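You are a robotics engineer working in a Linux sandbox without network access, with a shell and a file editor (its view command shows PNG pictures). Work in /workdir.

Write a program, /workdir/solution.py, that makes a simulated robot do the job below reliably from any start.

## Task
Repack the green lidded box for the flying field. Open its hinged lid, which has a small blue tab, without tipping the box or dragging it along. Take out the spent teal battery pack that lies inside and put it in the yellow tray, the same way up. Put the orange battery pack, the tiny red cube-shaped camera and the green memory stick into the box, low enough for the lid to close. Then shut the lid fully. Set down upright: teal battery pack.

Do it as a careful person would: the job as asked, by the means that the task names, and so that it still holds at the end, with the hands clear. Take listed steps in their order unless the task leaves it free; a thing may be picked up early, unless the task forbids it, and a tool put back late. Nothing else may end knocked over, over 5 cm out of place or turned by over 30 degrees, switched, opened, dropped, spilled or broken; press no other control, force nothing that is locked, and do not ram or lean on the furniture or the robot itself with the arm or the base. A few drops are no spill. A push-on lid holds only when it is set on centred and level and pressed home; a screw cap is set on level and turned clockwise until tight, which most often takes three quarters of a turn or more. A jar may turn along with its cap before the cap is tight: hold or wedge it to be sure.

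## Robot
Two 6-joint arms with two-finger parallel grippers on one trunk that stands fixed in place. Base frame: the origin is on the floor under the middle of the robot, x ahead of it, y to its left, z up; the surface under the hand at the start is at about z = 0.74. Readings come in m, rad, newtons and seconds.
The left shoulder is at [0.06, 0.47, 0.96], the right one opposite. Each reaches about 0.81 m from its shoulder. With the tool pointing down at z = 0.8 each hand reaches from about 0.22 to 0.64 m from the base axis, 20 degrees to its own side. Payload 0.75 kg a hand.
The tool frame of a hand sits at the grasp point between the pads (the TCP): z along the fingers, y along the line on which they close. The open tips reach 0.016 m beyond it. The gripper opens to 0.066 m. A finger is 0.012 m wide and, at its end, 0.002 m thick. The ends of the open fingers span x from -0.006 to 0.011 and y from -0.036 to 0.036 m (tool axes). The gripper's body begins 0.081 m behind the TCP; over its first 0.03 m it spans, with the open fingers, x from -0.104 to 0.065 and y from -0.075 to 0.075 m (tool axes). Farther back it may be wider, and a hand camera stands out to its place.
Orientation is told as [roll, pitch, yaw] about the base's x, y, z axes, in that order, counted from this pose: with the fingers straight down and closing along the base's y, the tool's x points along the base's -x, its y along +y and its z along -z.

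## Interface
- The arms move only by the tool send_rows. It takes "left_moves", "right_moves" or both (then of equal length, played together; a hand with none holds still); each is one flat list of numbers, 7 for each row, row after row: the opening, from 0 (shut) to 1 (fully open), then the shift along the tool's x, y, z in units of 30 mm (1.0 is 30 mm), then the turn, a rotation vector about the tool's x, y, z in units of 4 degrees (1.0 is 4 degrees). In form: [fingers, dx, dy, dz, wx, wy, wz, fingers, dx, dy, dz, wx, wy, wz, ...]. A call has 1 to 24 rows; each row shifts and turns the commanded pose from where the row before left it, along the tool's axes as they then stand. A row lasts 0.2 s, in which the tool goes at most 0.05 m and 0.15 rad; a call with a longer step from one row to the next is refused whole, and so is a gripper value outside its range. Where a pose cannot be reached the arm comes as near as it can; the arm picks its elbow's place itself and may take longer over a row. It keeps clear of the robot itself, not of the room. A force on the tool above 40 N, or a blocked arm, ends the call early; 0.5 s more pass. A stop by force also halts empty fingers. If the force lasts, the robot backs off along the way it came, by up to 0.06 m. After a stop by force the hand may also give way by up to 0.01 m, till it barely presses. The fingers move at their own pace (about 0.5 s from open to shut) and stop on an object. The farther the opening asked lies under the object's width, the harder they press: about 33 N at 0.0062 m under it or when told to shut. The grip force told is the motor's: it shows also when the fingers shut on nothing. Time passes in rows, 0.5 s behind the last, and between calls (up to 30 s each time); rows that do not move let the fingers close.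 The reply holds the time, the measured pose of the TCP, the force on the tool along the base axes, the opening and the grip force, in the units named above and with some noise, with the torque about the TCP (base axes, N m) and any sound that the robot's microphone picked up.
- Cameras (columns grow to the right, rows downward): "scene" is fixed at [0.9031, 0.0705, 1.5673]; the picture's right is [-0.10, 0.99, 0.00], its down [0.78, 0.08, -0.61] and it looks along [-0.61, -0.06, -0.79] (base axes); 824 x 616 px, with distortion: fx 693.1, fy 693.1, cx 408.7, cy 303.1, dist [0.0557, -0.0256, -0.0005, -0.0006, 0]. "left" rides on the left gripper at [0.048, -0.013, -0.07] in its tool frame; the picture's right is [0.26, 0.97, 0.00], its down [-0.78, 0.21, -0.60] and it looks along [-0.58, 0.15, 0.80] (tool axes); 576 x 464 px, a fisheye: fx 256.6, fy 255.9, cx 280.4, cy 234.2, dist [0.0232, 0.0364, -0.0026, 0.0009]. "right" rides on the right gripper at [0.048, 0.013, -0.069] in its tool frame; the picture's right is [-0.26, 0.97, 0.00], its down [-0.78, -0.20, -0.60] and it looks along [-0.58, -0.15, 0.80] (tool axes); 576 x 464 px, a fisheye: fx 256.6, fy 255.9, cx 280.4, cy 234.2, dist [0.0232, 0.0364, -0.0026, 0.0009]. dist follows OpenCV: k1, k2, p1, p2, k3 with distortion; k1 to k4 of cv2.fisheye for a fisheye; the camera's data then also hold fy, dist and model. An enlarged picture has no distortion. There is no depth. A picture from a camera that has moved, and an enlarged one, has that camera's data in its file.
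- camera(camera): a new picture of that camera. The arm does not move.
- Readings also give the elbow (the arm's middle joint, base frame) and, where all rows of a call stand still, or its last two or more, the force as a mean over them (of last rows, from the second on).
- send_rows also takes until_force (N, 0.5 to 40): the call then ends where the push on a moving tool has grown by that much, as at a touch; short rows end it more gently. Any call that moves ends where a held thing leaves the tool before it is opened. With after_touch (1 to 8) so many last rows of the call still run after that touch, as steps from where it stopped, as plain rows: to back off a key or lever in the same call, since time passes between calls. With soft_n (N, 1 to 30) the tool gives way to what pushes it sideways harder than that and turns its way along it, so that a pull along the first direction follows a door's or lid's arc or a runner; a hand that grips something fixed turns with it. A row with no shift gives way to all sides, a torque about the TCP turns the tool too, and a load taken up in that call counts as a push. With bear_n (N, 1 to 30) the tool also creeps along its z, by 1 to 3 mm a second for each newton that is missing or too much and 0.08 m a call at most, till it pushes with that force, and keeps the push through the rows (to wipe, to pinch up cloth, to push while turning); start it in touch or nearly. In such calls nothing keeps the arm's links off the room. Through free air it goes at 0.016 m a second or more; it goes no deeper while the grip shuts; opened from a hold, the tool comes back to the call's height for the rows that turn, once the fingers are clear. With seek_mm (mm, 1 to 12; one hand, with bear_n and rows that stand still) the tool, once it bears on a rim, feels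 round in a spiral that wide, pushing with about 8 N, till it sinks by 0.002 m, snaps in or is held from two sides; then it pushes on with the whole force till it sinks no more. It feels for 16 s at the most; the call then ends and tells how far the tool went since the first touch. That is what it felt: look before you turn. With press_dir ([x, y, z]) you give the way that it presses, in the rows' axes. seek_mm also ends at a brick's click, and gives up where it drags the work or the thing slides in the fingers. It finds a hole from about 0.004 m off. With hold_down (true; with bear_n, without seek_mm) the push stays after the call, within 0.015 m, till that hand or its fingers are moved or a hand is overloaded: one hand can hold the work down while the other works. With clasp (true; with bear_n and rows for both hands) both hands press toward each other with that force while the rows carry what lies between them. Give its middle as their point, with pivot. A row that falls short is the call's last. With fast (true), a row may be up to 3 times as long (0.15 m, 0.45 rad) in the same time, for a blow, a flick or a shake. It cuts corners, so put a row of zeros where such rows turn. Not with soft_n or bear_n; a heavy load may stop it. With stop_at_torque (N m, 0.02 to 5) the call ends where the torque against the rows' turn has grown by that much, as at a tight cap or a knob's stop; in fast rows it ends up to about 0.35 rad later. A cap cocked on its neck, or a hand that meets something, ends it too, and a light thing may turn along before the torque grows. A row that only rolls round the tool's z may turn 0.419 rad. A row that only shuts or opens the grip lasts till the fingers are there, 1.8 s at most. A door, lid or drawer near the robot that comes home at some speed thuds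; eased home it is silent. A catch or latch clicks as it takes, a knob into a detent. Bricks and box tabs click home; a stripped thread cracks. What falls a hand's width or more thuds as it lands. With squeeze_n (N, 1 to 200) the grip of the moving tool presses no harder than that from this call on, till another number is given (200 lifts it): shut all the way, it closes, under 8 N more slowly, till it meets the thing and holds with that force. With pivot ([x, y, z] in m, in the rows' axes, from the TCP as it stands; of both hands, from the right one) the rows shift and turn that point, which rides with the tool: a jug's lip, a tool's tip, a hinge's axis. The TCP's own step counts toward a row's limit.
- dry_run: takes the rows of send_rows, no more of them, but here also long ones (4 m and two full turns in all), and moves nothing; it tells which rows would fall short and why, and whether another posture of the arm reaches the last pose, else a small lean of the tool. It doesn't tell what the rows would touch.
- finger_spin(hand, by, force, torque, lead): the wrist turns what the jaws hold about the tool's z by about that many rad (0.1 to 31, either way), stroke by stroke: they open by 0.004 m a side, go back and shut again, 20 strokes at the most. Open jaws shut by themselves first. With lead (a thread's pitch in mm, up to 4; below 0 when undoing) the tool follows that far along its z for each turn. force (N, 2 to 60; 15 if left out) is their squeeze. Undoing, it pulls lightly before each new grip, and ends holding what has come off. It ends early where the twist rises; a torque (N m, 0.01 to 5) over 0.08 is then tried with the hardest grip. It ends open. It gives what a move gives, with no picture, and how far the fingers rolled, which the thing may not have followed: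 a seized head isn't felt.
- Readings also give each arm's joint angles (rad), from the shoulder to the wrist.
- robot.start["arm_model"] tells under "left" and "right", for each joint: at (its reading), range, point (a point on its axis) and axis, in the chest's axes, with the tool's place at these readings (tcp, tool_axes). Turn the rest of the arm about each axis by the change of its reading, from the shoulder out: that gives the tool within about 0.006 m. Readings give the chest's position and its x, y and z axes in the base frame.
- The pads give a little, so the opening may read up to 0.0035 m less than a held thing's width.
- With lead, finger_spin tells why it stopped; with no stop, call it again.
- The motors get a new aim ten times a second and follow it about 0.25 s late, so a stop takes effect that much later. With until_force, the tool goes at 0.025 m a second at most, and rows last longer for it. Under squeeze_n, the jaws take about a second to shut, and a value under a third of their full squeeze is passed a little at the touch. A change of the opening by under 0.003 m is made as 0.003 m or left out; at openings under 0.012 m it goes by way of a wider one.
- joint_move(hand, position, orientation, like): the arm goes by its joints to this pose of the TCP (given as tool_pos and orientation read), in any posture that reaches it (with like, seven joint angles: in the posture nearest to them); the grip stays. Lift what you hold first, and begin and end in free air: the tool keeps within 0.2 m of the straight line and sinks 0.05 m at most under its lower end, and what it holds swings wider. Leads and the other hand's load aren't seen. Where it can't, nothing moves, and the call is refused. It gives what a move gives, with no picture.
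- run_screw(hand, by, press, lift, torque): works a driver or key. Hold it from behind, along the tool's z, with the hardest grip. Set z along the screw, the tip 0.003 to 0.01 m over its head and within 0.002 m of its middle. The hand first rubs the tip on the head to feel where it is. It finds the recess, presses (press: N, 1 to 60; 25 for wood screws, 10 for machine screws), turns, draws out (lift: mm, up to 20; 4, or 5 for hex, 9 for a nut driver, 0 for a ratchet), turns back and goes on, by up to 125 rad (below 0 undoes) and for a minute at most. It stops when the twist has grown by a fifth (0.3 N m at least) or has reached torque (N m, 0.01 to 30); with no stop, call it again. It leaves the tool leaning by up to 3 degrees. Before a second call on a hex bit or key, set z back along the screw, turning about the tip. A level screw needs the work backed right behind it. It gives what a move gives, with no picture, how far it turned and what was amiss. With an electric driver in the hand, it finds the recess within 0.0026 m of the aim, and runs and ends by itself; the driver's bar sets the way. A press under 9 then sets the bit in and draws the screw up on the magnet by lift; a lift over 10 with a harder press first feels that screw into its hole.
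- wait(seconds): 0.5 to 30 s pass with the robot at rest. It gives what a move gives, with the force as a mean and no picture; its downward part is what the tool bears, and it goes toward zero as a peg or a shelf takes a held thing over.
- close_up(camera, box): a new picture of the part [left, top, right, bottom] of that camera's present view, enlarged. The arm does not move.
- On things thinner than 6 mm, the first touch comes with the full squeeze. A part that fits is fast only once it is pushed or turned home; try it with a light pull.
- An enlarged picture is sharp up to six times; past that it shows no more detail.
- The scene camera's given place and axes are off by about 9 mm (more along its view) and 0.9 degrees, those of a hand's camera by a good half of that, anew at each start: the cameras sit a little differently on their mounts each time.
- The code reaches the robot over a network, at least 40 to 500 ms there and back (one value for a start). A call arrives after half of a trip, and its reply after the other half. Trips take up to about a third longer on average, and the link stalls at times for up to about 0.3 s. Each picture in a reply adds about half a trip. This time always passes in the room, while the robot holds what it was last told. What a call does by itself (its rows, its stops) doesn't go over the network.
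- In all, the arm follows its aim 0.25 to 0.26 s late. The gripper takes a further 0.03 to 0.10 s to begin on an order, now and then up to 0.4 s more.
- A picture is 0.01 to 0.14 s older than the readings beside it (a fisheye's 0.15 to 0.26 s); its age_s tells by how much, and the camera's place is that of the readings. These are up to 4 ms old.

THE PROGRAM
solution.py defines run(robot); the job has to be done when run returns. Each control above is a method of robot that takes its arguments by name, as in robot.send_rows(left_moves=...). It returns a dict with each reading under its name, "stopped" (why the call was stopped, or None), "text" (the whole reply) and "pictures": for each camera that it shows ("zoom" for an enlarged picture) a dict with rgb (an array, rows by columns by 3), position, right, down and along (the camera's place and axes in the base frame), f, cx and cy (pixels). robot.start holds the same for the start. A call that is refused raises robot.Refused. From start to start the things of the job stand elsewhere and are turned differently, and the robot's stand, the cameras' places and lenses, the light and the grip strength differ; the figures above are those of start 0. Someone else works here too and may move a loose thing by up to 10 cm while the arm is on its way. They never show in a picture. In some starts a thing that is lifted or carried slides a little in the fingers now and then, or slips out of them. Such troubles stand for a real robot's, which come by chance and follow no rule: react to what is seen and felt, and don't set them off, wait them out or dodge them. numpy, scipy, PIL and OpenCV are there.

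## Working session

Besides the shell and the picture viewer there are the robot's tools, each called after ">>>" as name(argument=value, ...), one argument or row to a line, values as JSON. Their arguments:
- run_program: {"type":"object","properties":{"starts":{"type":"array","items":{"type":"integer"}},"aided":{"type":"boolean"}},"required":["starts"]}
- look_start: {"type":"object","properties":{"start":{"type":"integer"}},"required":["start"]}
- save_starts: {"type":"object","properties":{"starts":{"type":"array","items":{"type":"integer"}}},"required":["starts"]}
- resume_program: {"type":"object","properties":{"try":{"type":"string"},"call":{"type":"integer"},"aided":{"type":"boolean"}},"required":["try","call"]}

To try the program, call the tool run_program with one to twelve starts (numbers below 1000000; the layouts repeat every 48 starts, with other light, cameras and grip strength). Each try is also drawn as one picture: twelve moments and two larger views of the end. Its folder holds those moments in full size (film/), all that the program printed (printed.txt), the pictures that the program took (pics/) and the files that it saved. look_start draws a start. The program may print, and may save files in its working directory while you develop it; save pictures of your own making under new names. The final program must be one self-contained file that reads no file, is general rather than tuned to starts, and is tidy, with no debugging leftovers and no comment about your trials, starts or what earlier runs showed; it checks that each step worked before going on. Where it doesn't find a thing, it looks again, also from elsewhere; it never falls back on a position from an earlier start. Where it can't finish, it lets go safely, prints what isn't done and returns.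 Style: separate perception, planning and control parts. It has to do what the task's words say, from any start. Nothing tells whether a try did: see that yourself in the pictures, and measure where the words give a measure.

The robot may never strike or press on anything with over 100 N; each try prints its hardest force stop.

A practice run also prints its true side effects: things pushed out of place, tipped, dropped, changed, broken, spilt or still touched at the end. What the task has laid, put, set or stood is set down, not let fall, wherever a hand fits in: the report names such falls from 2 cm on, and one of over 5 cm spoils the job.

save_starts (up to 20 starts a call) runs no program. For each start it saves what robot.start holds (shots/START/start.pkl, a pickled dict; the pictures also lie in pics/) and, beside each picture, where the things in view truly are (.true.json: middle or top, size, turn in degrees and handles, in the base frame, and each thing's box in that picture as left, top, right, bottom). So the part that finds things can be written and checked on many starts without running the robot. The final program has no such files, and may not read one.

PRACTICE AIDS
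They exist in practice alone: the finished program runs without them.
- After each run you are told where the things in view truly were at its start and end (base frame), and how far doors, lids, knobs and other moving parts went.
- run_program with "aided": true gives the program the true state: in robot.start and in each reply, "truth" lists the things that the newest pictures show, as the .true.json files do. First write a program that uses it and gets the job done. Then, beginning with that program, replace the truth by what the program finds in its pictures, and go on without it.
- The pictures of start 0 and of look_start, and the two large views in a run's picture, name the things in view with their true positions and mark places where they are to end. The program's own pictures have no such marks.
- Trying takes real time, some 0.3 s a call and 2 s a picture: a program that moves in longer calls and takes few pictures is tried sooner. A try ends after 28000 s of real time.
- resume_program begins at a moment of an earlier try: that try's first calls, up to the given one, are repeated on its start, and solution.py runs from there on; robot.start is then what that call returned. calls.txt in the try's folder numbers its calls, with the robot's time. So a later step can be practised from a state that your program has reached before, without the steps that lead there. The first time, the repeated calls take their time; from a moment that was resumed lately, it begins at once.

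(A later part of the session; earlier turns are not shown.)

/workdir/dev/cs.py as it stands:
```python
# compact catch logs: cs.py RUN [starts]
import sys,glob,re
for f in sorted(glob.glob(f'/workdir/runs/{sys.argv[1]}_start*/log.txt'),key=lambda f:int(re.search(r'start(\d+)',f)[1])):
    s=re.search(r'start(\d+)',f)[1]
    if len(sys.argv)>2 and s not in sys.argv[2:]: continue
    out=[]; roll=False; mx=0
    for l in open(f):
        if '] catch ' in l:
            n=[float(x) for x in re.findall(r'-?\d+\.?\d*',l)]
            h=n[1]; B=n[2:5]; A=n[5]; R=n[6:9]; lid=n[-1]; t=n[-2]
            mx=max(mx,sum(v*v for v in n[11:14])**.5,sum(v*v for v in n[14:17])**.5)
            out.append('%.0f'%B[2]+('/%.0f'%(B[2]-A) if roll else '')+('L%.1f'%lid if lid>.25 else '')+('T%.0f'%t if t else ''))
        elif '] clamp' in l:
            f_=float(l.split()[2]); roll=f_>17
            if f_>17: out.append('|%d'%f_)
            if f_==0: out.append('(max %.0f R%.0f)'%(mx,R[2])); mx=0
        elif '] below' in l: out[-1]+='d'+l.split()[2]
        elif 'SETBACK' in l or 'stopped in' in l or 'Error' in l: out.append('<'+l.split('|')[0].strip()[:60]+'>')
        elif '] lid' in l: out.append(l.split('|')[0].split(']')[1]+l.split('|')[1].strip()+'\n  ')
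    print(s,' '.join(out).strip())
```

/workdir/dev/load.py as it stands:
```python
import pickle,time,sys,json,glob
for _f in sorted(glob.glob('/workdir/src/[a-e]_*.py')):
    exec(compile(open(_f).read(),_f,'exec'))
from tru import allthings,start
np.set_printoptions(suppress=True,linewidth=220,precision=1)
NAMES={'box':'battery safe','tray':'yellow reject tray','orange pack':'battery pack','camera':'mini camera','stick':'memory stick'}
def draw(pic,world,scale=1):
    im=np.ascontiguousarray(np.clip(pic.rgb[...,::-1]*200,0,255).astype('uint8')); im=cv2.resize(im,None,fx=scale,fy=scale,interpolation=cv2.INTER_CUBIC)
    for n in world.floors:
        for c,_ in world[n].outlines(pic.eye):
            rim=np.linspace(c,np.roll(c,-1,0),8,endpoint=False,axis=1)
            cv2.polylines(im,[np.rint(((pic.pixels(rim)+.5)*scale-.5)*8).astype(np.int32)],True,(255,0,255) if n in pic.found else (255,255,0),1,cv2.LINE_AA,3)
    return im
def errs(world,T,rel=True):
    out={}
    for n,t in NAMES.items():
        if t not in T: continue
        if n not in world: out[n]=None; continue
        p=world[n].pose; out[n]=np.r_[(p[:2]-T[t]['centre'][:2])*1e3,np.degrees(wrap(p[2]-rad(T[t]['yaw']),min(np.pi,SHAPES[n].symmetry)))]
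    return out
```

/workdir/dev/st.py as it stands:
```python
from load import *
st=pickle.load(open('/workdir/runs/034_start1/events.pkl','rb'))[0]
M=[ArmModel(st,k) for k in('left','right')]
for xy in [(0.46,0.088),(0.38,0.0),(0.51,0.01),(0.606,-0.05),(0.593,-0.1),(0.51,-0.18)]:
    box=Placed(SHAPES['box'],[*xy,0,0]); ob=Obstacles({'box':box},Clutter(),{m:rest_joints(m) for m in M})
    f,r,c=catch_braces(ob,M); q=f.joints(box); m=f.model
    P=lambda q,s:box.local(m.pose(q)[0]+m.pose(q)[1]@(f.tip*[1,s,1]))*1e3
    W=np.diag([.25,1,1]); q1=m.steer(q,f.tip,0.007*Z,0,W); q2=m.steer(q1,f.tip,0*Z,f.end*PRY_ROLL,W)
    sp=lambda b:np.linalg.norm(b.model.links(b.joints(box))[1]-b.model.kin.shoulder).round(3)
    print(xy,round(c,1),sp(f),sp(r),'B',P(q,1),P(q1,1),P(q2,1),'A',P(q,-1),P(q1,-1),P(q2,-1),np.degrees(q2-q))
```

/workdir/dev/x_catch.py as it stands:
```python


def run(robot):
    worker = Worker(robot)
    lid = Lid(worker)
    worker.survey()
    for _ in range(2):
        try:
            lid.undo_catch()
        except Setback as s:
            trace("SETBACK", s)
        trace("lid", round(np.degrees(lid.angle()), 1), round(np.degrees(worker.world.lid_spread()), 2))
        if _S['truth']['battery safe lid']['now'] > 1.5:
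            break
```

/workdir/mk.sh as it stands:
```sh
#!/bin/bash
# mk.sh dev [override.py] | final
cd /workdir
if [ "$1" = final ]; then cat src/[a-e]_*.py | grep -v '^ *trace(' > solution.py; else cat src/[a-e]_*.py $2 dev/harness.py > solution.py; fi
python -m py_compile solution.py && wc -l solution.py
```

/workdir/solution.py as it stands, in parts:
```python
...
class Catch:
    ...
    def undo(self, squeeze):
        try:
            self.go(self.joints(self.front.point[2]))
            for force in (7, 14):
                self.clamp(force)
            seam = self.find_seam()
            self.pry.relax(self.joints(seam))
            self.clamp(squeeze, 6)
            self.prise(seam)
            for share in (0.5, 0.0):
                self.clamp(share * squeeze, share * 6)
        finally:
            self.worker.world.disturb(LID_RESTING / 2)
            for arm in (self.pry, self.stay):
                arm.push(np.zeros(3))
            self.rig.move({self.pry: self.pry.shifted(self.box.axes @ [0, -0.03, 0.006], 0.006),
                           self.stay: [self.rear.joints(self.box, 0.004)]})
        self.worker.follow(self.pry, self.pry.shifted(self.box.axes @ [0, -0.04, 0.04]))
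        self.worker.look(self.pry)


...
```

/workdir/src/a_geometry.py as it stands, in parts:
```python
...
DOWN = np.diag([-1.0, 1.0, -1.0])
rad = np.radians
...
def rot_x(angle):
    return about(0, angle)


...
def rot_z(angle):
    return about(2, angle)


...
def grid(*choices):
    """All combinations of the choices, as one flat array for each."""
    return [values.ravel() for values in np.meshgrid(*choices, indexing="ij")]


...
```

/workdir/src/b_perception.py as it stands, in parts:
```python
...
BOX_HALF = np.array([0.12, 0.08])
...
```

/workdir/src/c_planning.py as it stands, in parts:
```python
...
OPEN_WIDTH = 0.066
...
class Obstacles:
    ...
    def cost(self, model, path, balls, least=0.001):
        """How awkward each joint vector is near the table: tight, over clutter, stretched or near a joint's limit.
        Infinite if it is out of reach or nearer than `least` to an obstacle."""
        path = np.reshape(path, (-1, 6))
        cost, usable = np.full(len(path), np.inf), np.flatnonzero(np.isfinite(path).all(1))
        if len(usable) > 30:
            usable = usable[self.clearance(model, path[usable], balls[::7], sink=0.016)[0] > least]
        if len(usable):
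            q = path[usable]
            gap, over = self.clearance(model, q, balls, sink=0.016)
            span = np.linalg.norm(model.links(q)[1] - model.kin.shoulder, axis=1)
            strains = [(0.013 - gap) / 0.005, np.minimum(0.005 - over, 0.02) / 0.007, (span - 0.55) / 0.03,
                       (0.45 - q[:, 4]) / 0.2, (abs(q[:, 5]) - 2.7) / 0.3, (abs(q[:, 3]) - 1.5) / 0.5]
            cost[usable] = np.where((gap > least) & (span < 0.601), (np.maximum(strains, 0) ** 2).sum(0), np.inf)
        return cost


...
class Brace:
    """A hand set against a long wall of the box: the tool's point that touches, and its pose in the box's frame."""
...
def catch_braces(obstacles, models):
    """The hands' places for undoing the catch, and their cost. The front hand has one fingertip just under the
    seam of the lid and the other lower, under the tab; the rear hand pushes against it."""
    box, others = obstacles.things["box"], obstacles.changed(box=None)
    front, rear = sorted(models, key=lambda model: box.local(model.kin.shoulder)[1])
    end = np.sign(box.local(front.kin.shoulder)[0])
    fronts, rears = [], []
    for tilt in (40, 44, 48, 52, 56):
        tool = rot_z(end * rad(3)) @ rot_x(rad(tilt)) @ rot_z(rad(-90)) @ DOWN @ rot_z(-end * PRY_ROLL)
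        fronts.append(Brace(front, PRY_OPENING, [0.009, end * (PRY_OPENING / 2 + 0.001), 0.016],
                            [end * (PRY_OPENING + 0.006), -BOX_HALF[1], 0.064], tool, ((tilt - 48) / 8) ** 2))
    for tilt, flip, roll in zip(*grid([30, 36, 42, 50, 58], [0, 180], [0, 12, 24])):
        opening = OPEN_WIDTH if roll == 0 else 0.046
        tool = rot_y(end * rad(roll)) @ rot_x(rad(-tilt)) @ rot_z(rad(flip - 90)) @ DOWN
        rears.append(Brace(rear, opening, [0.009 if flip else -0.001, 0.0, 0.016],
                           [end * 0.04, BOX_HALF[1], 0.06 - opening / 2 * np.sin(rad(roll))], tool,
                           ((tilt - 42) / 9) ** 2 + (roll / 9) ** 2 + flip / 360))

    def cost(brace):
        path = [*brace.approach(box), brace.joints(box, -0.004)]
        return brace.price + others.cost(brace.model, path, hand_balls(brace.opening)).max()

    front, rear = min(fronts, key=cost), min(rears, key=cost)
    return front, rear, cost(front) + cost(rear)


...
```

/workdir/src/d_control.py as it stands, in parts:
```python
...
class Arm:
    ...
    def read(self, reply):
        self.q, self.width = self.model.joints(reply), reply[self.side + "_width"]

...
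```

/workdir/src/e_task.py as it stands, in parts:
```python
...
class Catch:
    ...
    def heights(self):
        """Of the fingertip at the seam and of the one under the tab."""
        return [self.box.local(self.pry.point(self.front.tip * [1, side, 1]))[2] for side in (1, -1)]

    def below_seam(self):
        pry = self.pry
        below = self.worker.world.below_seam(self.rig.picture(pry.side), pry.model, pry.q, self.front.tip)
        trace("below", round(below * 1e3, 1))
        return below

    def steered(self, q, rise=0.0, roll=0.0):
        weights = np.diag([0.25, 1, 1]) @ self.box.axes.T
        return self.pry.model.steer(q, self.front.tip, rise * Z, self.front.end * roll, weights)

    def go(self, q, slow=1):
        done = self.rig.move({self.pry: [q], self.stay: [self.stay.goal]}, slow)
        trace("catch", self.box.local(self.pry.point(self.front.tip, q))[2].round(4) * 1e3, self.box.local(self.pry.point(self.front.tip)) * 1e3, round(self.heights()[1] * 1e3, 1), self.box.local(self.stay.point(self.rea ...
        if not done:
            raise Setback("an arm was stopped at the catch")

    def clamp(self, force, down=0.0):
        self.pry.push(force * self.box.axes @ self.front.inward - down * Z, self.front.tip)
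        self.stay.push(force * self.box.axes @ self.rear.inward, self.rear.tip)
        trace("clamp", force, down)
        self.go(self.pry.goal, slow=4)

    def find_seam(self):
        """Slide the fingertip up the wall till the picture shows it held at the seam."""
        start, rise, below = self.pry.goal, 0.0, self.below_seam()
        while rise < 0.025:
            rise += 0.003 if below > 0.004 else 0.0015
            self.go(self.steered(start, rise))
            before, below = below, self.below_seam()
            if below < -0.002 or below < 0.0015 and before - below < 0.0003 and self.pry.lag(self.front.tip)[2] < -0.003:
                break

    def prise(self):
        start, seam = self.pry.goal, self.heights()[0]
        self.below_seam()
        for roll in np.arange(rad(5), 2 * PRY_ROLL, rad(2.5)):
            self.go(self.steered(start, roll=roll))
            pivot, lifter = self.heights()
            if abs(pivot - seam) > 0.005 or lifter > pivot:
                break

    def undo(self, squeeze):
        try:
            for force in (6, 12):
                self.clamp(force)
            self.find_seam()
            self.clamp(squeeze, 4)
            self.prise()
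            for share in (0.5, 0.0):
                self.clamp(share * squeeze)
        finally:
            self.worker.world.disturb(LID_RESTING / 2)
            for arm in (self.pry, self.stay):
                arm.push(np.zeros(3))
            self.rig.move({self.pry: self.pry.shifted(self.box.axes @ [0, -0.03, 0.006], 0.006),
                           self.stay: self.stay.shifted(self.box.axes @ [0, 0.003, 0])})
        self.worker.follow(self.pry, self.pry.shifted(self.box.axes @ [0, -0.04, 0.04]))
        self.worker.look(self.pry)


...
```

```bash
cd /workdir && python - <<'EOF'
p='src/c_planning.py'; s=open(p).read()
a=s.index('    for tilt, flip, roll in zip('); b=s.index('    def cost(brace):')
s=s[:a]+'''    for tilt, flip, yaw in zip(*grid([30, 36, 42, 50, 58, 66], [0, 180], [0, 15, 30, 45])):
        tool = rot_z(-end * rad(yaw)) @ rot_x(rad(-tilt)) @ rot_z(rad(flip - 90)) @ DOWN
        rears.append(Brace(rear, 0.0 if yaw else OPEN_WIDTH, [0.009 if flip else -0.001, 0.0, 0.016],
                           [end * (0.048 if yaw else 0.04), BOX_HALF[1], 0.06], tool,
                           ((tilt - 44) / 12) ** 2 + (yaw / 35) ** 2 + bool(yaw) + flip / 360))

'''+s[b:]
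s=s.replace("(span - 0.55) / 0.03","(span - 0.525) / 0.022")
open(p,'w').write(s)
EOF
cd dev; sed -i "s/'B',P(q,1).*/r.tool[:,2].round(2).tolist(),r.opening,r.tip[0],np.degrees(r.joints(box)))/" st.py; python st.py
```

```text
(0.46, 0.088) 0.0 0.472 0.393 [0.0, -0.67, -0.74] 0.066 -0.001 [-23.5  29.9 110.4 -66.3  42.1 119. ]
(0.38, 0.0) 0.2 0.355 0.372 [0.0, -0.67, -0.74] 0.066 -0.001 [-41.2  27.4 115.5 -79.1  30.9 117.7]
(0.51, 0.01) 0.0 0.469 0.473 [0.0, -0.67, -0.74] 0.066 -0.001 [-29.8  40.5  88.7 -57.8  43.3 101.5]
(0.606, -0.05) 1.9 0.533 0.535 [0.2, -0.74, -0.64] 0.0 -0.001 [-31.6  53.4  67.3 -63.   36.2  89. ]
(0.593, -0.1) 2.6 0.506 0.531 [0.38, -0.66, -0.64] 0.0 -0.001 [-40.7  52.7  68.7 -55.9  17.8  67.2]
(0.51, -0.18) 2.6 0.411 0.545 [0.2, -0.74, -0.64] 0.0 -0.001 [-48.8  55.5  62.9 -54.9  24.5  69.9]
```

```bash
cd /workdir && ./mk.sh dev dev/x_catch.py
```

```text
2029 solution.py
```

>>> run_program(
  starts=[1,2,8,17,25,28,37,39],
  aided=true,
)

```text
start 1: the program ran to its end; ended at 122 s after 95 calls; force stops 0; side effects: none; picture: runs/035_start1/film.png
truly, at the start (base frame, m): battery safe lid middle [0.46, 0.087, 0.813], turned to -0.0 degrees (shut 0.0, open 115.0); yellow reject tray middle [0.386, -0.188, 0.75], turned 122.0 degrees; battery pack middle [0.288, 0.023, 0.759], turned -96.0 degrees; battery safe middle [0.46, 0.088, 0.775], turned 0.0 degrees; mini camera middle [0.286, 0.145, 0.749], turned -13.0 degrees; memory stick middle [0.241, 0.275, 0.744], turned 145.0 degrees; capacitor middle [0.279, 0.332, 0.751], turned 45.0 degrees; paper cup middle [0.401, 0.395, 0.786], turned 133.0 degrees
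truly, at the end (base frame, m): battery safe lid middle [0.458, 0.085, 0.817], turned to 2.6 degrees (shut 0.0, open 115.0); yellow reject tray middle [0.386, -0.188, 0.75], turned 122.0 degrees; battery pack middle [0.288, 0.023, 0.759], turned -96.0 degrees; battery safe middle [0.458, 0.086, 0.775], turned 0.0 degrees; mini camera middle [0.286, 0.145, 0.749], turned -13.0 degrees; memory stick middle [0.241, 0.275, 0.744], turned 145.0 degrees; capacitor middle [0.279, 0.332, 0.751], turned 45.0 degrees; paper cup middle [0.401, 0.395, 0.786], turned 133.0 degrees; wire reel middle [0.668, 0.266, 0.753], turned -49.0 degrees; half-built quadcopter middle [0.563, 0.484, 0.758], turned 63.0 degrees; speed controller middle [0.444, 0.618, 0.743], turned 31.0 degrees
truly, parts that move: battery safe lid turns from 0 (shut) to 115 (open) degrees: -0 at the start, -0 to 13.2 on the way, 2.6 at the end

start 2: the program ran to its end; ended at 103 s after 90 calls; force stops 0; side effects: none; picture: runs/035_start2/film.png
truly, at the start (base frame, m): battery safe lid middle [0.51, 0.01, 0.813], turned to -0.0 degrees (shut 0.0, open 115.0); yellow reject tray middle [0.327, -0.278, 0.75], turned -40.0 degrees; battery pack middle [0.344, -0.017, 0.759], turned 84.0 degrees; battery safe middle [0.51, 0.011, 0.775], turned 0.0 degrees; mini camera middle [0.287, 0.193, 0.749], turned 115.0 degrees; memory stick middle [0.302, 0.078, 0.744], turned -24.0 degrees; capacitor middle [0.329, 0.232, 0.751], turned 45.0 degrees; paper cup middle [0.451, 0.295, 0.786], turned 133.0 degrees; capacitor middle [0.387, 0.353, 0.751], turned 96.0 degrees
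truly, at the end (base frame, m): battery safe lid middle [0.505, -0.012, 0.851], turned to 27.8 degrees (shut 0.0, open 115.0); battery pack middle [0.505, -0.017, 0.766], turned 2.0 degrees; yellow reject tray middle [0.327, -0.278, 0.75], turned -40.0 degrees; battery pack middle [0.344, -0.017, 0.759], turned 84.0 degrees; battery safe middle [0.505, -0.022, 0.775], turned 1.0 degrees; mini camera middle [0.287, 0.193, 0.749], turned 115.0 degrees; memory stick middle [0.302, 0.078, 0.744], turned -24.0 degrees; capacitor middle [0.329, 0.232, 0.751], turned 45.0 degrees; paper cup middle [0.451, 0.295, 0.786], turned 133.0 degrees; capacitor middle [0.387, 0.353, 0.751], turned 96.0 degrees; wire reel middle [0.718, 0.189, 0.753], turned -49.0 degrees; half-built quadcopter middle [0.613, 0.384, 0.758], turned 63.0 degrees
truly, parts that move: battery safe lid turns from 0 (shut) to 115 (open) degrees: -0 at the start, -0 to 27.8 on the way, 27.8 at the end

start 8: the program ran to its end; ended at 188 s after 164 calls; force stops 0; side effects: none; picture: runs/035_start8/film.png
truly, at the start (base frame, m): battery safe lid middle [0.543, -0.051, 0.813], turned to -0.0 degrees (shut 0.0, open 115.0); yellow reject tray middle [0.495, -0.272, 0.75], turned -108.0 degrees; battery pack middle [0.336, -0.097, 0.759], turned -51.0 degrees; battery safe middle [0.543, -0.05, 0.775], turned 0.0 degrees; mini camera middle [0.325, 0.044, 0.749], turned -21.0 degrees; memory stick middle [0.251, 0.02, 0.744], turned -55.0 degrees; capacitor middle [0.279, 0.282, 0.751], turned 45.0 degrees; paper cup middle [0.401, 0.345, 0.786], turned 133.0 degrees
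truly, at the end (base frame, m): battery safe lid middle [0.541, -0.042, 0.813], turned to -0.0 degrees (shut 0.0, open 115.0); yellow reject tray middle [0.495, -0.272, 0.75], turned -108.0 degrees; battery pack middle [0.336, -0.097, 0.759], turned -51.0 degrees; battery safe middle [0.541, -0.041, 0.775], turned -1.0 degrees; mini camera middle [0.325, 0.044, 0.749], turned -21.0 degrees; memory stick middle [0.251, 0.02, 0.744], turned -55.0 degrees; wire reel middle [0.751, 0.129, 0.753], turned -49.0 degrees; paper cup middle [0.401, 0.345, 0.786], turned 133.0 degrees; capacitor middle [0.279, 0.282, 0.751], turned 45.0 degrees; half-built quadcopter middle [0.563, 0.434, 0.758], turned 63.0 degrees; capacitor middle [0.337, 0.403, 0.751], turned 96.0 degrees
truly, parts that move: battery safe lid turns from 0 (shut) to 115 (open) degrees: -0 at the start, -0 to 0.2 on the way, -0 at the end

start 17: the program ran to its end; ended at 95 s after 85 calls; force stops 0; side effects: none; picture: runs/035_start17/film.png
truly, at the start (base frame, m): battery safe lid middle [0.606, -0.051, 0.813], turned to -0.0 degrees (shut 0.0, open 115.0); yellow reject tray middle [0.325, -0.197, 0.75], turned -101.0 degrees; battery pack middle [0.482, -0.185, 0.759], turned -74.0 degrees; battery safe middle [0.606, -0.05, 0.775], turned 0.0 degrees; mini camera middle [0.326, -0.02, 0.749], turned -72.0 degrees; memory stick middle [0.41, 0.048, 0.744], turned -144.0 degrees; power lead middle [0.339, 0.612, 0.744], turned -82.0 degrees; speed controller middle [0.444, 0.568, 0.743], turned 31.0 degrees; power lead middle [0.584, 0.65, 0.744], turned -26.0 degrees; capacitor middle [0.337, 0.403, 0.751], turned 96.0 degrees; paper cup middle [0.401, 0.345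, 0.786], turned 133.0 degrees
truly, at the end (base frame, m): battery safe lid middle [0.599, -0.081, 0.859], turned to 34.0 degrees (shut 0.0, open 115.0); battery pack middle [0.599, -0.094, 0.766], turned 4.0 degrees; yellow reject tray middle [0.325, -0.197, 0.75], turned -101.0 degrees; battery pack middle [0.48, -0.222, 0.759], turned -85.0 degrees; battery safe middle [0.6, -0.095, 0.775], turned 4.0 degrees; mini camera middle [0.326, -0.02, 0.749], turned -72.0 degrees; wire reel middle [0.814, 0.129, 0.753], turned -49.0 degrees; paper cup middle [0.401, 0.345, 0.786], turned 133.0 degrees; capacitor middle [0.279, 0.282, 0.751], turned 45.0 degrees; half-built quadcopter middle [0.563, 0.434, 0.758], turned 63.0 degrees
truly, parts that move: battery safe lid turns from 0 (shut) to 115 (open) degrees: -0 at the start, -0 to 34.3 on the way, 34 at the end

start 25: the program ran to its end; ended at 213 s after 167 calls; force stops 0; side effects: none; picture: runs/035_start25/film.png
truly, at the start (base frame, m): battery safe lid middle [0.596, -0.051, 0.813], turned to -0.0 degrees (shut 0.0, open 115.0); yellow reject tray middle [0.539, -0.274, 0.75], turned 159.0 degrees; battery pack middle [0.443, -0.15, 0.759], turned 93.0 degrees; battery safe middle [0.596, -0.05, 0.775], turned 0.0 degrees; mini camera middle [0.282, 0.137, 0.749], turned -161.0 degrees; memory stick middle [0.294, -0.07, 0.744], turned 20.0 degrees; capacitor middle [0.279, 0.282, 0.751], turned 45.0 degrees; paper cup middle [0.401, 0.345, 0.786], turned 133.0 degrees
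truly, at the end (base frame, m): battery safe lid middle [0.597, -0.048, 0.813], turned to -0.0 degrees (shut 0.0, open 115.0); yellow reject tray middle [0.539, -0.274, 0.75], turned 159.0 degrees; battery pack middle [0.443, -0.15, 0.759], turned 93.0 degrees; battery safe middle [0.596, -0.047, 0.775], turned 2.0 degrees; mini camera middle [0.282, 0.137, 0.749], turned -161.0 degrees; memory stick middle [0.294, -0.07, 0.744], turned 20.0 degrees; wire reel middle [0.804, 0.129, 0.753], turned -49.0 degrees; paper cup middle [0.401, 0.345, 0.786], turned 133.0 degrees; capacitor middle [0.279, 0.282, 0.751], turned 45.0 degrees; half-built quadcopter middle [0.563, 0.434, 0.758], turned 63.0 degrees
truly, parts that move: battery safe lid turns from 0 (shut) to 115 (open) degrees: -0 at the start, -0 to 0.2 on the way, -0 at the end

start 28: the program ran to its end; ended at 115 s after 92 calls; force stops 0; side effects: none; picture: runs/035_start28/film.png
truly, at the start (base frame, m): battery safe lid middle [0.593, -0.101, 0.813], turned to -0.0 degrees (shut 0.0, open 115.0); yellow reject tray middle [0.528, -0.304, 0.75], turned 152.0 degrees; battery pack middle [0.3, -0.068, 0.759], turned -165.0 degrees; battery safe middle [0.593, -0.1, 0.775], turned 0.0 degrees; mini camera middle [0.284, 0.098, 0.749], turned -72.0 degrees; memory stick middle [0.301, 0.014, 0.744], turned 158.0 degrees; capacitor middle [0.229, 0.232, 0.751], turned 45.0 degrees; paper cup middle [0.351, 0.295, 0.786], turned 133.0 degrees; capacitor middle [0.287, 0.353, 0.751], turned 96.0 degrees
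truly, at the end (base frame, m): battery safe lid middle [0.583, -0.113, 0.851], turned to 27.3 degrees (shut 0.0, open 115.0); battery pack middle [0.588, -0.122, 0.766], turned 7.0 degrees; yellow reject tray middle [0.528, -0.304, 0.75], turned 152.0 degrees; battery pack middle [0.3, -0.068, 0.759], turned -165.0 degrees; battery safe middle [0.584, -0.122, 0.775], turned 9.0 degrees; mini camera middle [0.284, 0.098, 0.749], turned -72.0 degrees; memory stick middle [0.301, 0.014, 0.744], turned 158.0 degrees; wire reel middle [0.802, 0.079, 0.753], turned -49.0 degrees; paper cup middle [0.351, 0.295, 0.786], turned 133.0 degrees; capacitor middle [0.229, 0.232, 0.751], turned 45.0 degrees; half-built quadcopter middle [0.513, 0.384, 0.758], turned 63.0 degrees; capacitor middle [0.287, 0.353, 0.751], turned 96.0 degrees
truly, parts that move: battery safe lid turns from 0 (shut) to 115 (open) degrees: -0 at the start, -0 to 27.3 on the way, 27.3 at the end

start 37: the program ran to its end; ended at 191 s after 167 calls; force stops 0; side effects: none; picture: runs/035_start37/film.png
truly, at the start (base frame, m): battery safe lid middle [0.603, -0.051, 0.813], turned to -0.0 degrees (shut 0.0, open 115.0); yellow reject tray middle [0.311, -0.261, 0.75], turned 120.0 degrees; battery pack middle [0.36, -0.105, 0.759], turned -96.0 degrees; battery safe middle [0.603, -0.05, 0.775], turned 0.0 degrees; mini camera middle [0.293, 0.152, 0.749], turned 145.0 degrees; memory stick middle [0.337, 0.064, 0.744], turned -154.0 degrees; capacitor middle [0.279, 0.282, 0.751], turned 45.0 degrees; paper cup middle [0.401, 0.345, 0.786], turned 133.0 degrees
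truly, at the end (base frame, m): battery safe lid middle [0.61, -0.068, 0.859], turned to 34.0 degrees (shut 0.0, open 115.0); battery pack middle [0.603, -0.063, 0.766], turned 16.0 degrees; yellow reject tray middle [0.311, -0.261, 0.75], turned 120.0 degrees; battery pack middle [0.36, -0.105, 0.759], turned -96.0 degrees; battery safe middle [0.612, -0.083, 0.775], turned 9.0 degrees; mini camera middle [0.293, 0.152, 0.749], turned 145.0 degrees; memory stick middle [0.337, 0.064, 0.744], turned -154.0 degrees; wire reel middle [0.811, 0.129, 0.753], turned -49.0 degrees; paper cup middle [0.401, 0.345, 0.786], turned 133.0 degrees; capacitor middle [0.279, 0.282, 0.751], turned 45.0 degrees; half-built quadcopter middle [0.563, 0.434, 0.758], turned 63.0 degrees
truly, parts that move: battery safe lid turns from 0 (shut) to 115 (open) degrees: -0 at the start, -0 to 34 on the way, 34 at the end

start 39: the program ran to its end; ended at 122 s after 91 calls; force stops 0; side effects: none; picture: runs/035_start39/film.png
truly, at the start (base frame, m): battery safe lid middle [0.51, 0.084, 0.813], turned to -0.0 degrees (shut 0.0, open 115.0); yellow reject tray middle [0.403, -0.134, 0.75], turned 75.0 degrees; battery pack middle [0.345, 0.057, 0.759], turned -95.0 degrees; battery safe middle [0.51, 0.085, 0.775], turned 0.0 degrees; mini camera middle [0.286, 0.254, 0.749], turned -4.0 degrees; memory stick middle [0.33, 0.18, 0.744], turned -136.0 degrees; capacitor middle [0.329, 0.282, 0.751], turned 45.0 degrees; paper cup middle [0.451, 0.345, 0.786], turned 133.0 degrees; capacitor middle [0.387, 0.403, 0.751], turned 96.0 degrees
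truly, at the end (base frame, m): battery safe lid middle [0.505, 0.065, 0.847], turned to 24.6 degrees (shut 0.0, open 115.0); battery pack middle [0.505, 0.061, 0.766], turned 1.0 degrees; yellow reject tray middle [0.403, -0.134, 0.75], turned 75.0 degrees; battery pack middle [0.345, 0.057, 0.759], turned -95.0 degrees; battery safe middle [0.505, 0.057, 0.775], turned 1.0 degrees; mini camera middle [0.286, 0.254, 0.749], turned -4.0 degrees; memory stick middle [0.33, 0.18, 0.744], turned -136.0 degrees; paper cup middle [0.451, 0.345, 0.786], turned 133.0 degrees; capacitor middle [0.329, 0.282, 0.751], turned 45.0 degrees; capacitor middle [0.387, 0.403, 0.751], turned 96.0 degrees; wire reel middle [0.718, 0.264, 0.753], turned -49.0 degrees; half-built quadcopter middle [0.613, 0.434, 0.758], turned 63.0 degrees; speed controller middle [0.494, 0.568, 0.743], turned 31.0 degrees
truly, parts that move: battery safe lid turns from 0 (shut) to 115 (open) degrees: -0 at the start, -0 to 24.6 on the way, 24.6 at the end
```

```bash
cd /workdir && python dev/cs.py 035
```

```text
1 71 70d0.5 72d-1.5 74T1d-1.5 75T1d-1.8 76T1d-1.3 78T2d-1.5 79T2d-1.3 81T3d-1.0 82T3d-1.8 84T4d-1.5 85T5d-1.3 87T6d-1.3 88T6d-1.3 91T7d-1.5 92T7d-1.3 93T8d-1.3 94T8d23.0 99T10d23.0 |25 99/18T10d23.0 99/16T10 99/14T10 98/13T10 98/11T10 99/9T10 100/8T10 99/6T10 100/5L3.3T8 99/3L2.7T8 99/2L3.4T8 99/-0L4.3T8 100L4.8T8 (max 25 R62) 100L13.2  lid 2.6 0.11 box [-2. -4.  0.] y0 t0 lid 2.6
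2 63 63d6.2 66d4.2 69d1.2 71d-1.3 72T1d-1.3 73T1d-1.3 75T1d-1.5 77T2d-1.8 77T2d-1.3 80T3d-1.3 80T3d-1.0 82T4d-1.0 85T5d-1.0 86T5d-1.0 87T6d-0.8 89T6d-1.0 |25 89/18T7d-1.5 88/14T6 88/13T6 87/11T6 87/10T6 87/8T6 87/7T6 88/6T6 89/5T7 90/4L0.7T7 91/1L16.4 92/0L23.8 95L27.4 (max 27 R67) 95L27.8  lid 26.8 0.22 box [ -5. -35.   0.] y1 t0 lid 27.8
8 63 63d8.2 66d4.7 68d3.7 69d1.5 71d-1.0 72d-1.0 74T1d-1.0 76T2d-0.8 77T2d-1.0 79T3d-0.5 81T4d-1.0 82T4d-0.8 84T5d-1.0 85T5d-1.0 86T6d-0.8 88T6d-1.5 |25 89/17T7d-1.3 88/14T6 88/13T6 88/12T6 88/10T6 88/9T6 88/7T6 88/6T6 88/5T6 89/4T6 90/3T7 92/2T7 90/-0T10 91T10 (max 27 R59) 91T10  lid 0.0 0.11 box [0. 3. 0.] y0 t0 lid -0.0
   63 63d7.2 66d4.5 68d2.7 71d-0.3 71d-0.8 73T1d-1.3 74T1d-1.5 75T1d-1.0 78T2d-1.5 79T3d-1.0 80T3d-0.8 82T4d-0.3 84T5d-1.0 85T5d-1.3 87T6d-1.3 88T6d-1.3 |25 89/17T7d-1.3 89/15T7 90/13T7 89/12T7 89/10T7 89/9T7 89/7T6 89/6T6 90/5T7 90/5T7 90/4T7 91/3T7 92/1T7 91/-2T11 92T11 (max 31 R58) 92T11  lid 0.0 0.11 box [-2.  8.  0.] y-1 t0 lid -0.0
17 61 61d9.5 64d7.7 67d4.2 71d0.7 71d-0.3 72d-0.0 74T1d0.2 74T1d-0.0 77T2d-0.3 78T3d-0.0 81T3d0.5 83T4d0.5 84T5d-0.0 85T5d0.2 86T5d-0.3 |25 88/17T6d-0.0 87/14T6 86/12T5 86/11T5 85/9T5 85/7T5 90/6L26.5 90/5L28.4 91/3L28.3 92/2L28.2 91/0L27.8 94L34.0 (max 25 R64) 95L34.3  lid 1.3 11.46 box [ -6. -44.   0.] y4 t0 lid 34.0
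25 61 61d7.5 64d5.7 68d1.5 69d0.7 70d-1.0 72T1d-1.3 74T1d-1.0 75T2d-0.8 75T2d-1.0 78T3d-1.3 78T3d-1.0 80T4d-1.0 82T4d-0.8 85T5d-1.3 86T6d-1.8 87T6d-1.0 |25 88/17T6d-1.3 87/14T6 87/12T6 86/11T6 86/9T6 86/7T6 86/5T6 86/5T6 86/4T6 87/2T6 88/0T6 89/-1T7 90T7 (max 29 R64) 90T8  lid 0.0 0.11 box [-2.  2.  0.] y0 t0 lid -0.0
   63 63d5.2 66d2.5 68d2.0 70d-1.0 71d-1.5 72T1d-1.3 75T2d-1.0 76T2d-1.0 78T3d-0.8 79T3d-1.3 82T4d-1.3 83T5d-0.5 84T5d-1.5 86T6d-0.8 88T7d-1.0 90T7d-1.0 91T8d-1.0 |25 92/17T8d-1.3 92/14T8 92/12T8 92/10T8 92/9T8 93/7T8 93/5T8 92/4T8 93/2T8 93/2T8 94/-0T8 97T10 (max 28 R58) 98T11  lid 0.0 0.11 box [0. 3. 0.] y2 t0 lid -0.0
28 64 64d6.2 68d2.7 69d1.7 70d1.2 71d-0.3 73T1d-0.8 74T1d-0.5 75T2d-0.8 77T2d-0.8 79T3d-0.5 81T4d-1.0 81T4d-1.0 83T4d-0.8 85T5d-0.5 87T6d-1.0 88T6d-1.0 90T7d-0.5 |25 90/16T7d-1.0 90/14T7 90/12T7 90/10T7 89/8T7 90/6T7 89/5T7 90/4T7 92/3T8 93/2L0.6T8 93/-0L1.3T8 98L27.3 (max 25 R62) 98L27.3  lid 27.1 0.18 box [ -9. -22.   0.] y9 t0 lid 27.3
37 61 62d8.5 64d6.5 68d3.0 70d0.7 71d0.2 72d-0.0 73T1d-0.0 74T1d-0.0 75T2d0.7 76T2d1.5 80T4d0.2 82T4d-0.0 83T5d-0.3 85T5d-0.3 86T6d-0.3 88T6d-0.0 |25 87/16T6d-0.5 87/13T6 87/12T6 88/10T6 88/8T6 88/7T6 87/5T6 88/3T6 88/2L0.5T6 88/-0L0.6T6 88L0.6T6 (max 30 R61) 89  lid 0.0 0.11 box [27. -1.  0.] y1 t0 lid -0.0
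   70 70d-0.3 70d0.2 72T1d0.2 73T1d0.5 74T2d0.5 75T2d-0.0 76T2d-0.0 78T3d0.5 80T4d1.0 82T5d0.2 87T6d0.5 88T7d-0.0 90T8d-0.0 91T8d-0.5 92T8d0.2 94T9d-0.0 95T9d0.7 96T10d0.2 |25 97/16T10d-0.3 97/13T10 97/12T10 98/10T11 98/8T11 98/6T11 98/4T11 99/3T11 100/2T12 102/0L1.0T12 103/-2L24.2 105L33.0 (max 32 R60) 108L33.9  lid 1.3 11.46 box [  9. -33.   0.] y9 t0 lid 34.0
39 63 62d9.0 65d7.0 68d3.7 70d2.7 71d1.2 73d-0.5 74T1d-1.0 75T1d-0.8 77T2d-0.8 79T2d-1.0 80T3d-1.3 81T3d0.2 84T4d-1.8 85T5d-1.3 86T5d-0.5 88T6d-1.0 |25 88/19T6d-1.5 88/16T6 88/15T6 88/13T6 88/11T6 88/10T6 88/9T6 88/7T6 88/6T6 88/5T6 88/4T6 89/3T6 91/0L13.5 94L24.6 (max 31 R68) 94L24.6  lid 1.3 11.46 box [ -5. -29.   0.] y1 t0 lid 24.6
```

```bash
cd /workdir && python - <<'EOF'
p='src/e_task.py'; s=open(p).read()
a=s.index('    def find_seam(self):'); b=s.index('    def prise(self):')
s=s[:a]+'''    def find_seam(self):
        """Slide the fingertip up the wall till the picture shows it caught in the seam, and let the box down again."""
        start, rise, belows = self.pry.goal, 0.0, [self.below_seam()]
        seam = self.heights()[0] + belows[0]
        while rise < 0.02:
            rise += 0.003 if belows[-1] > 0.003 else 0.0015
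            self.go(self.steered(start, rise))
            belows.append(self.below_seam())
            lifted = self.heights()[0] + belows[-1] - seam
            if belows[-1] > 0.002:
                seam += lifted / 2
            if lifted > 0.004 or belows[-1] < -0.003 or belows[-1] < 0.0015 and lifted > 0.0012 and belows[-2] - belows[-1] < 0.0006:
                break
        self.go(self.steered(start, rise - max(lifted, 0.0) - 0.001))

'''+s[b:]
s=s.replace("self.clamp(squeeze, 4)","self.clamp(squeeze, 6)")
s=s.replace('''            for share in (0.5, 0.0):
                self.clamp(share * squeeze)
''','''            for share in (0.4, 0.0):
                self.clamp(share * squeeze, share * 6)
''')
s=s.replace("self.box.axes @ [0, -0.03, 0.006], 0.006)","self.box.axes @ [0, -0.03, 0.012], 0.006)")
open(p,'w').write(s)
p='src/c_planning.py'; s=open(p).read()
s=s.replace('''[end * (0.048 if yaw else 0.04), BOX_HALF[1], 0.06]''','''[end * (0.048 if yaw else 0.04), BOX_HALF[1], 0.062]''')
open(p,'w').write(s)
EOF
./mk.sh dev dev/x_catch.py; grep -E "catch|clamp" runs/035_start1/log.txt | head -3 | sed -E 's/ +/ /g' | cut -c1-150;  grep -E "catch|clamp" runs/035_start2/log.txt | head -3 | sed -E 's/ +/ /g' | cut -c1-150; grep -E "catch|clamp" runs/035_start37/log.txt | sed -n '20,36p' | sed -E 's/ +/ /g' | cut -c1-150
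```

```text
2034 solution.py
[39] clamp 6 0.0 | box [0. 0. 0.] y0 t0 lid -0.0
[40] catch 70.2 [-47.3 -80.7 71.1] 60.2 [-37.9 83.6 61. ] A [ -2.3 -93.7] | F [11. 2. -2.] [ 2. 4. -2.] box [0. 0. 0.] y0 t0 lid -0.0
[40] clamp 12 0.0 | box [0. 0. 0.] y0 t0 lid -0.0
[38] clamp 6 0.0 | box [0. 0. 0.] y-1 t0 lid -0.0
[39] catch 63.4 [-54.2 -80.7 63.1] 51.4 [-39.7 83. 59.2] A [ -9.3 -93.2] | F [11. -2. -3.] [10. 3. -2.] box [0. 0. 0.] y-1 t0 lid -0.0
[39] clamp 12 0.0 | box [0. 0. 0.] y-1 t0 lid -0.0
[72] clamp 25.0 4 | box [ 0. -2. 9.] y1 t6 lid 0.1
[73] catch 87.7 [-47.5 -82.8 87.1] 70.8 [-46. 83.8 61.9] A [ -4.2 -95.6] | F [ 16. -18. -2.] [ 5. 19. -3.] box [ 0. -3. 8.] y1 t6 lid 0.1
[75] catch 87.7 [-48.7 -82.9 86.8] 73.4 [-46.3 83.8 61.8] A [ -3.9 -93.6] | F [ -9. -26. 2.] [ 8. 19. -4.] box [ 0. -3. 8.] y1 t6 lid 0.1
[76] catch 87.7 [-48.5 -83.3 86.8] 75.1 [-46.3 83.8 61.8] A [ -3. -92.9] | F [ -6. -25. 1.] [ 7. 20. -4.] box [ 0. -3. 8.] y1 t6 lid 0.1
[77] catch 87.7 [-47.3 -83. 87.6] 77.3 [-46.4 83.8 61.6] A [ -1.3 -92.1] | F [-15. -26. 3.] [ 7. 19. -4.] box [ 0. -3. 9.] y1 t6 lid 0.1
[78] catch 87.7 [-46.9 -83. 87.5] 79.2 [-46.5 83.8 61.7] A [ -0.3 -90.9] | F [ 4. -22. 0.] [ 7. 19. -4.] box [ 0. -3. 9.] y1 t6 lid 0.1
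[79] catch 87.7 [-47.2 -82.9 87.8] 81.0 [-46.8 83.9 61.5] A [ -0.2 -89.8] | F [ 4. -22. 1.] [ 6. 21. -4.] box [ 0. -3. 8.] y1 t6 lid 0.1
[80] catch 87.7 [-47.5 -82.8 87.4] 82.4 [-46.9 83.9 61.5] A [ -0.1 -88.6] | F [ 12. -21. -1.] [ 6. 20. -3.] box [ 0. -3. 8.] y1 t6 lid 0.1
[81] catch 87.7 [-47.6 -82.7 87.9] 84.5 [-47. 83.8 61.3] A [ 0. -87.5] | F [ 10. -21. -0.] [ 4. 20. -4.] box [ 5. -2. 8.] y2 t6 lid 0.2
[82] catch 87.6 [-47.5 -82.7 88. ] 86.3 [-47.2 83.7 61.3] A [ 0.3 -86.5] | F [ 10. -21. -0.] [ 5. 20. -3.] box [28. -1. 8.] y2 t6 lid 0.5
[83] catch 87.6 [-47.6 -82.5 87.9] 88.0 [-47.4 83.6 61.3] A [ 0.4 -85.4] | F [ 10. -21. -0.] [ 5. 20. -3.] box [28. -1. 8.] y2 t6 lid 0.6
[83] clamp 12.5 0.0 | box [28. -1. 8.] y2 t6 lid 0.6
[84] catch 87.9 [-47.9 -82.5 87.5] 87.8 [-47.5 83.6 61.3] A [ -0. -85.2] | F [17. -9. -4.] [11. 6. -4.] box [28. -1. 8.] y2 t6 lid 0.6
[84] clamp 0.0 0.0 | box [28. -1. 8.] y2 t6 lid 0.6
[85] catch 87.5 [-47.1 -83.4 88.6] 88.7 [-47.3 84. 61.6] A [ 0.8 -86.1] | F [-14. -4. 1.] [ 7. -3. -2.] box [27. -1. 0.] y1 t0 lid -0.0
[112] clamp 6 0.0 | box [27. 0. 0.] y0 t0 lid -0.0
[113] catch 68.9 [-50.8 -84.1 69.5] 57.6 [-46.8 85.1 58.4] A [ -5.8 -95.9] | F [-2. -7. -2.] [ 2. 4. -2.] box [27. -1. 0.] y1 t0 lid 0.0
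```

```bash
cd /workdir && ls && wc -l src/*.py dev/*.py && cat mk.sh && cat dev/x_catch.py
```

```text
__pycache__
dev
mk.sh
mont.py
pics
runs
shots
solution.py
src
start0
summ.py
v
   213 src/a_geometry.py
   641 src/b_perception.py
   535 src/c_planning.py
   132 src/d_control.py
   436 src/e_task.py
    30 dev/cal.py
    26 dev/catch_run.py
     9 dev/chk.py
    23 dev/cl.py
    20 dev/cs.py
    12 dev/dbg.py
    25 dev/ex.py
    16 dev/exp.py
    27 dev/fg.py
    20 dev/fg2.py
    26 dev/fg3.py
    17 dev/fg4.py
    68 dev/fing.py
    43 dev/fitlib.py
    29 dev/gap.py
    36 dev/geo.py
    63 dev/harness.py
    18 dev/hyst.py
    11 dev/hyst2.py
    14 dev/hyst3.py
    17 dev/hyst4.py
    23 dev/hyst_run.py
    21 dev/kin.py
    16 dev/kp.py
    65 dev/lib.py
    20 dev/load.py
    38 dev/mkcal.py
     8 dev/mp.py
     9 dev/mv.py
   158 dev/old_control.py
   137 dev/old_geometry.py
    16 dev/plan48.py
    40 dev/rp.py
    11 dev/seam.py
    10 dev/seam2.py
    11 dev/seam3.py
    13 dev/seam4.py
    10 dev/seam5.py
    10 dev/st.py
    13 dev/t.py
    32 dev/tarm.py
    16 dev/tc.py
    13 dev/tlid.py
     9 dev/tp.py
    42 dev/tpl.py
     8 dev/tru.py
    11 dev/vf.py
    13 dev/vf2.py
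    14 dev/x_catch.py
   158 dev/x_control.py
  3452 total
#!/bin/bash
# mk.sh dev [override.py] | final
cd /workdir
if [ "$1" = final ]; then cat src/[a-e]_*.py | grep -v '^ *trace(' > solution.py; else cat src/[a-e]_*.py $2 dev/harness.py > solution.py; fi
python -m py_compile solution.py && wc -l solution.py


def run(robot):
    worker = Worker(robot)
    lid = Lid(worker)
    worker.survey()
    for _ in range(2):
        try:
            lid.undo_catch()
        except Setback as s:
            trace("SETBACK", s)
        trace("lid", round(np.degrees(lid.angle()), 1), round(np.degrees(worker.world.lid_spread()), 2))
        if _S['truth']['battery safe lid']['now'] > 1.5:
            break
```

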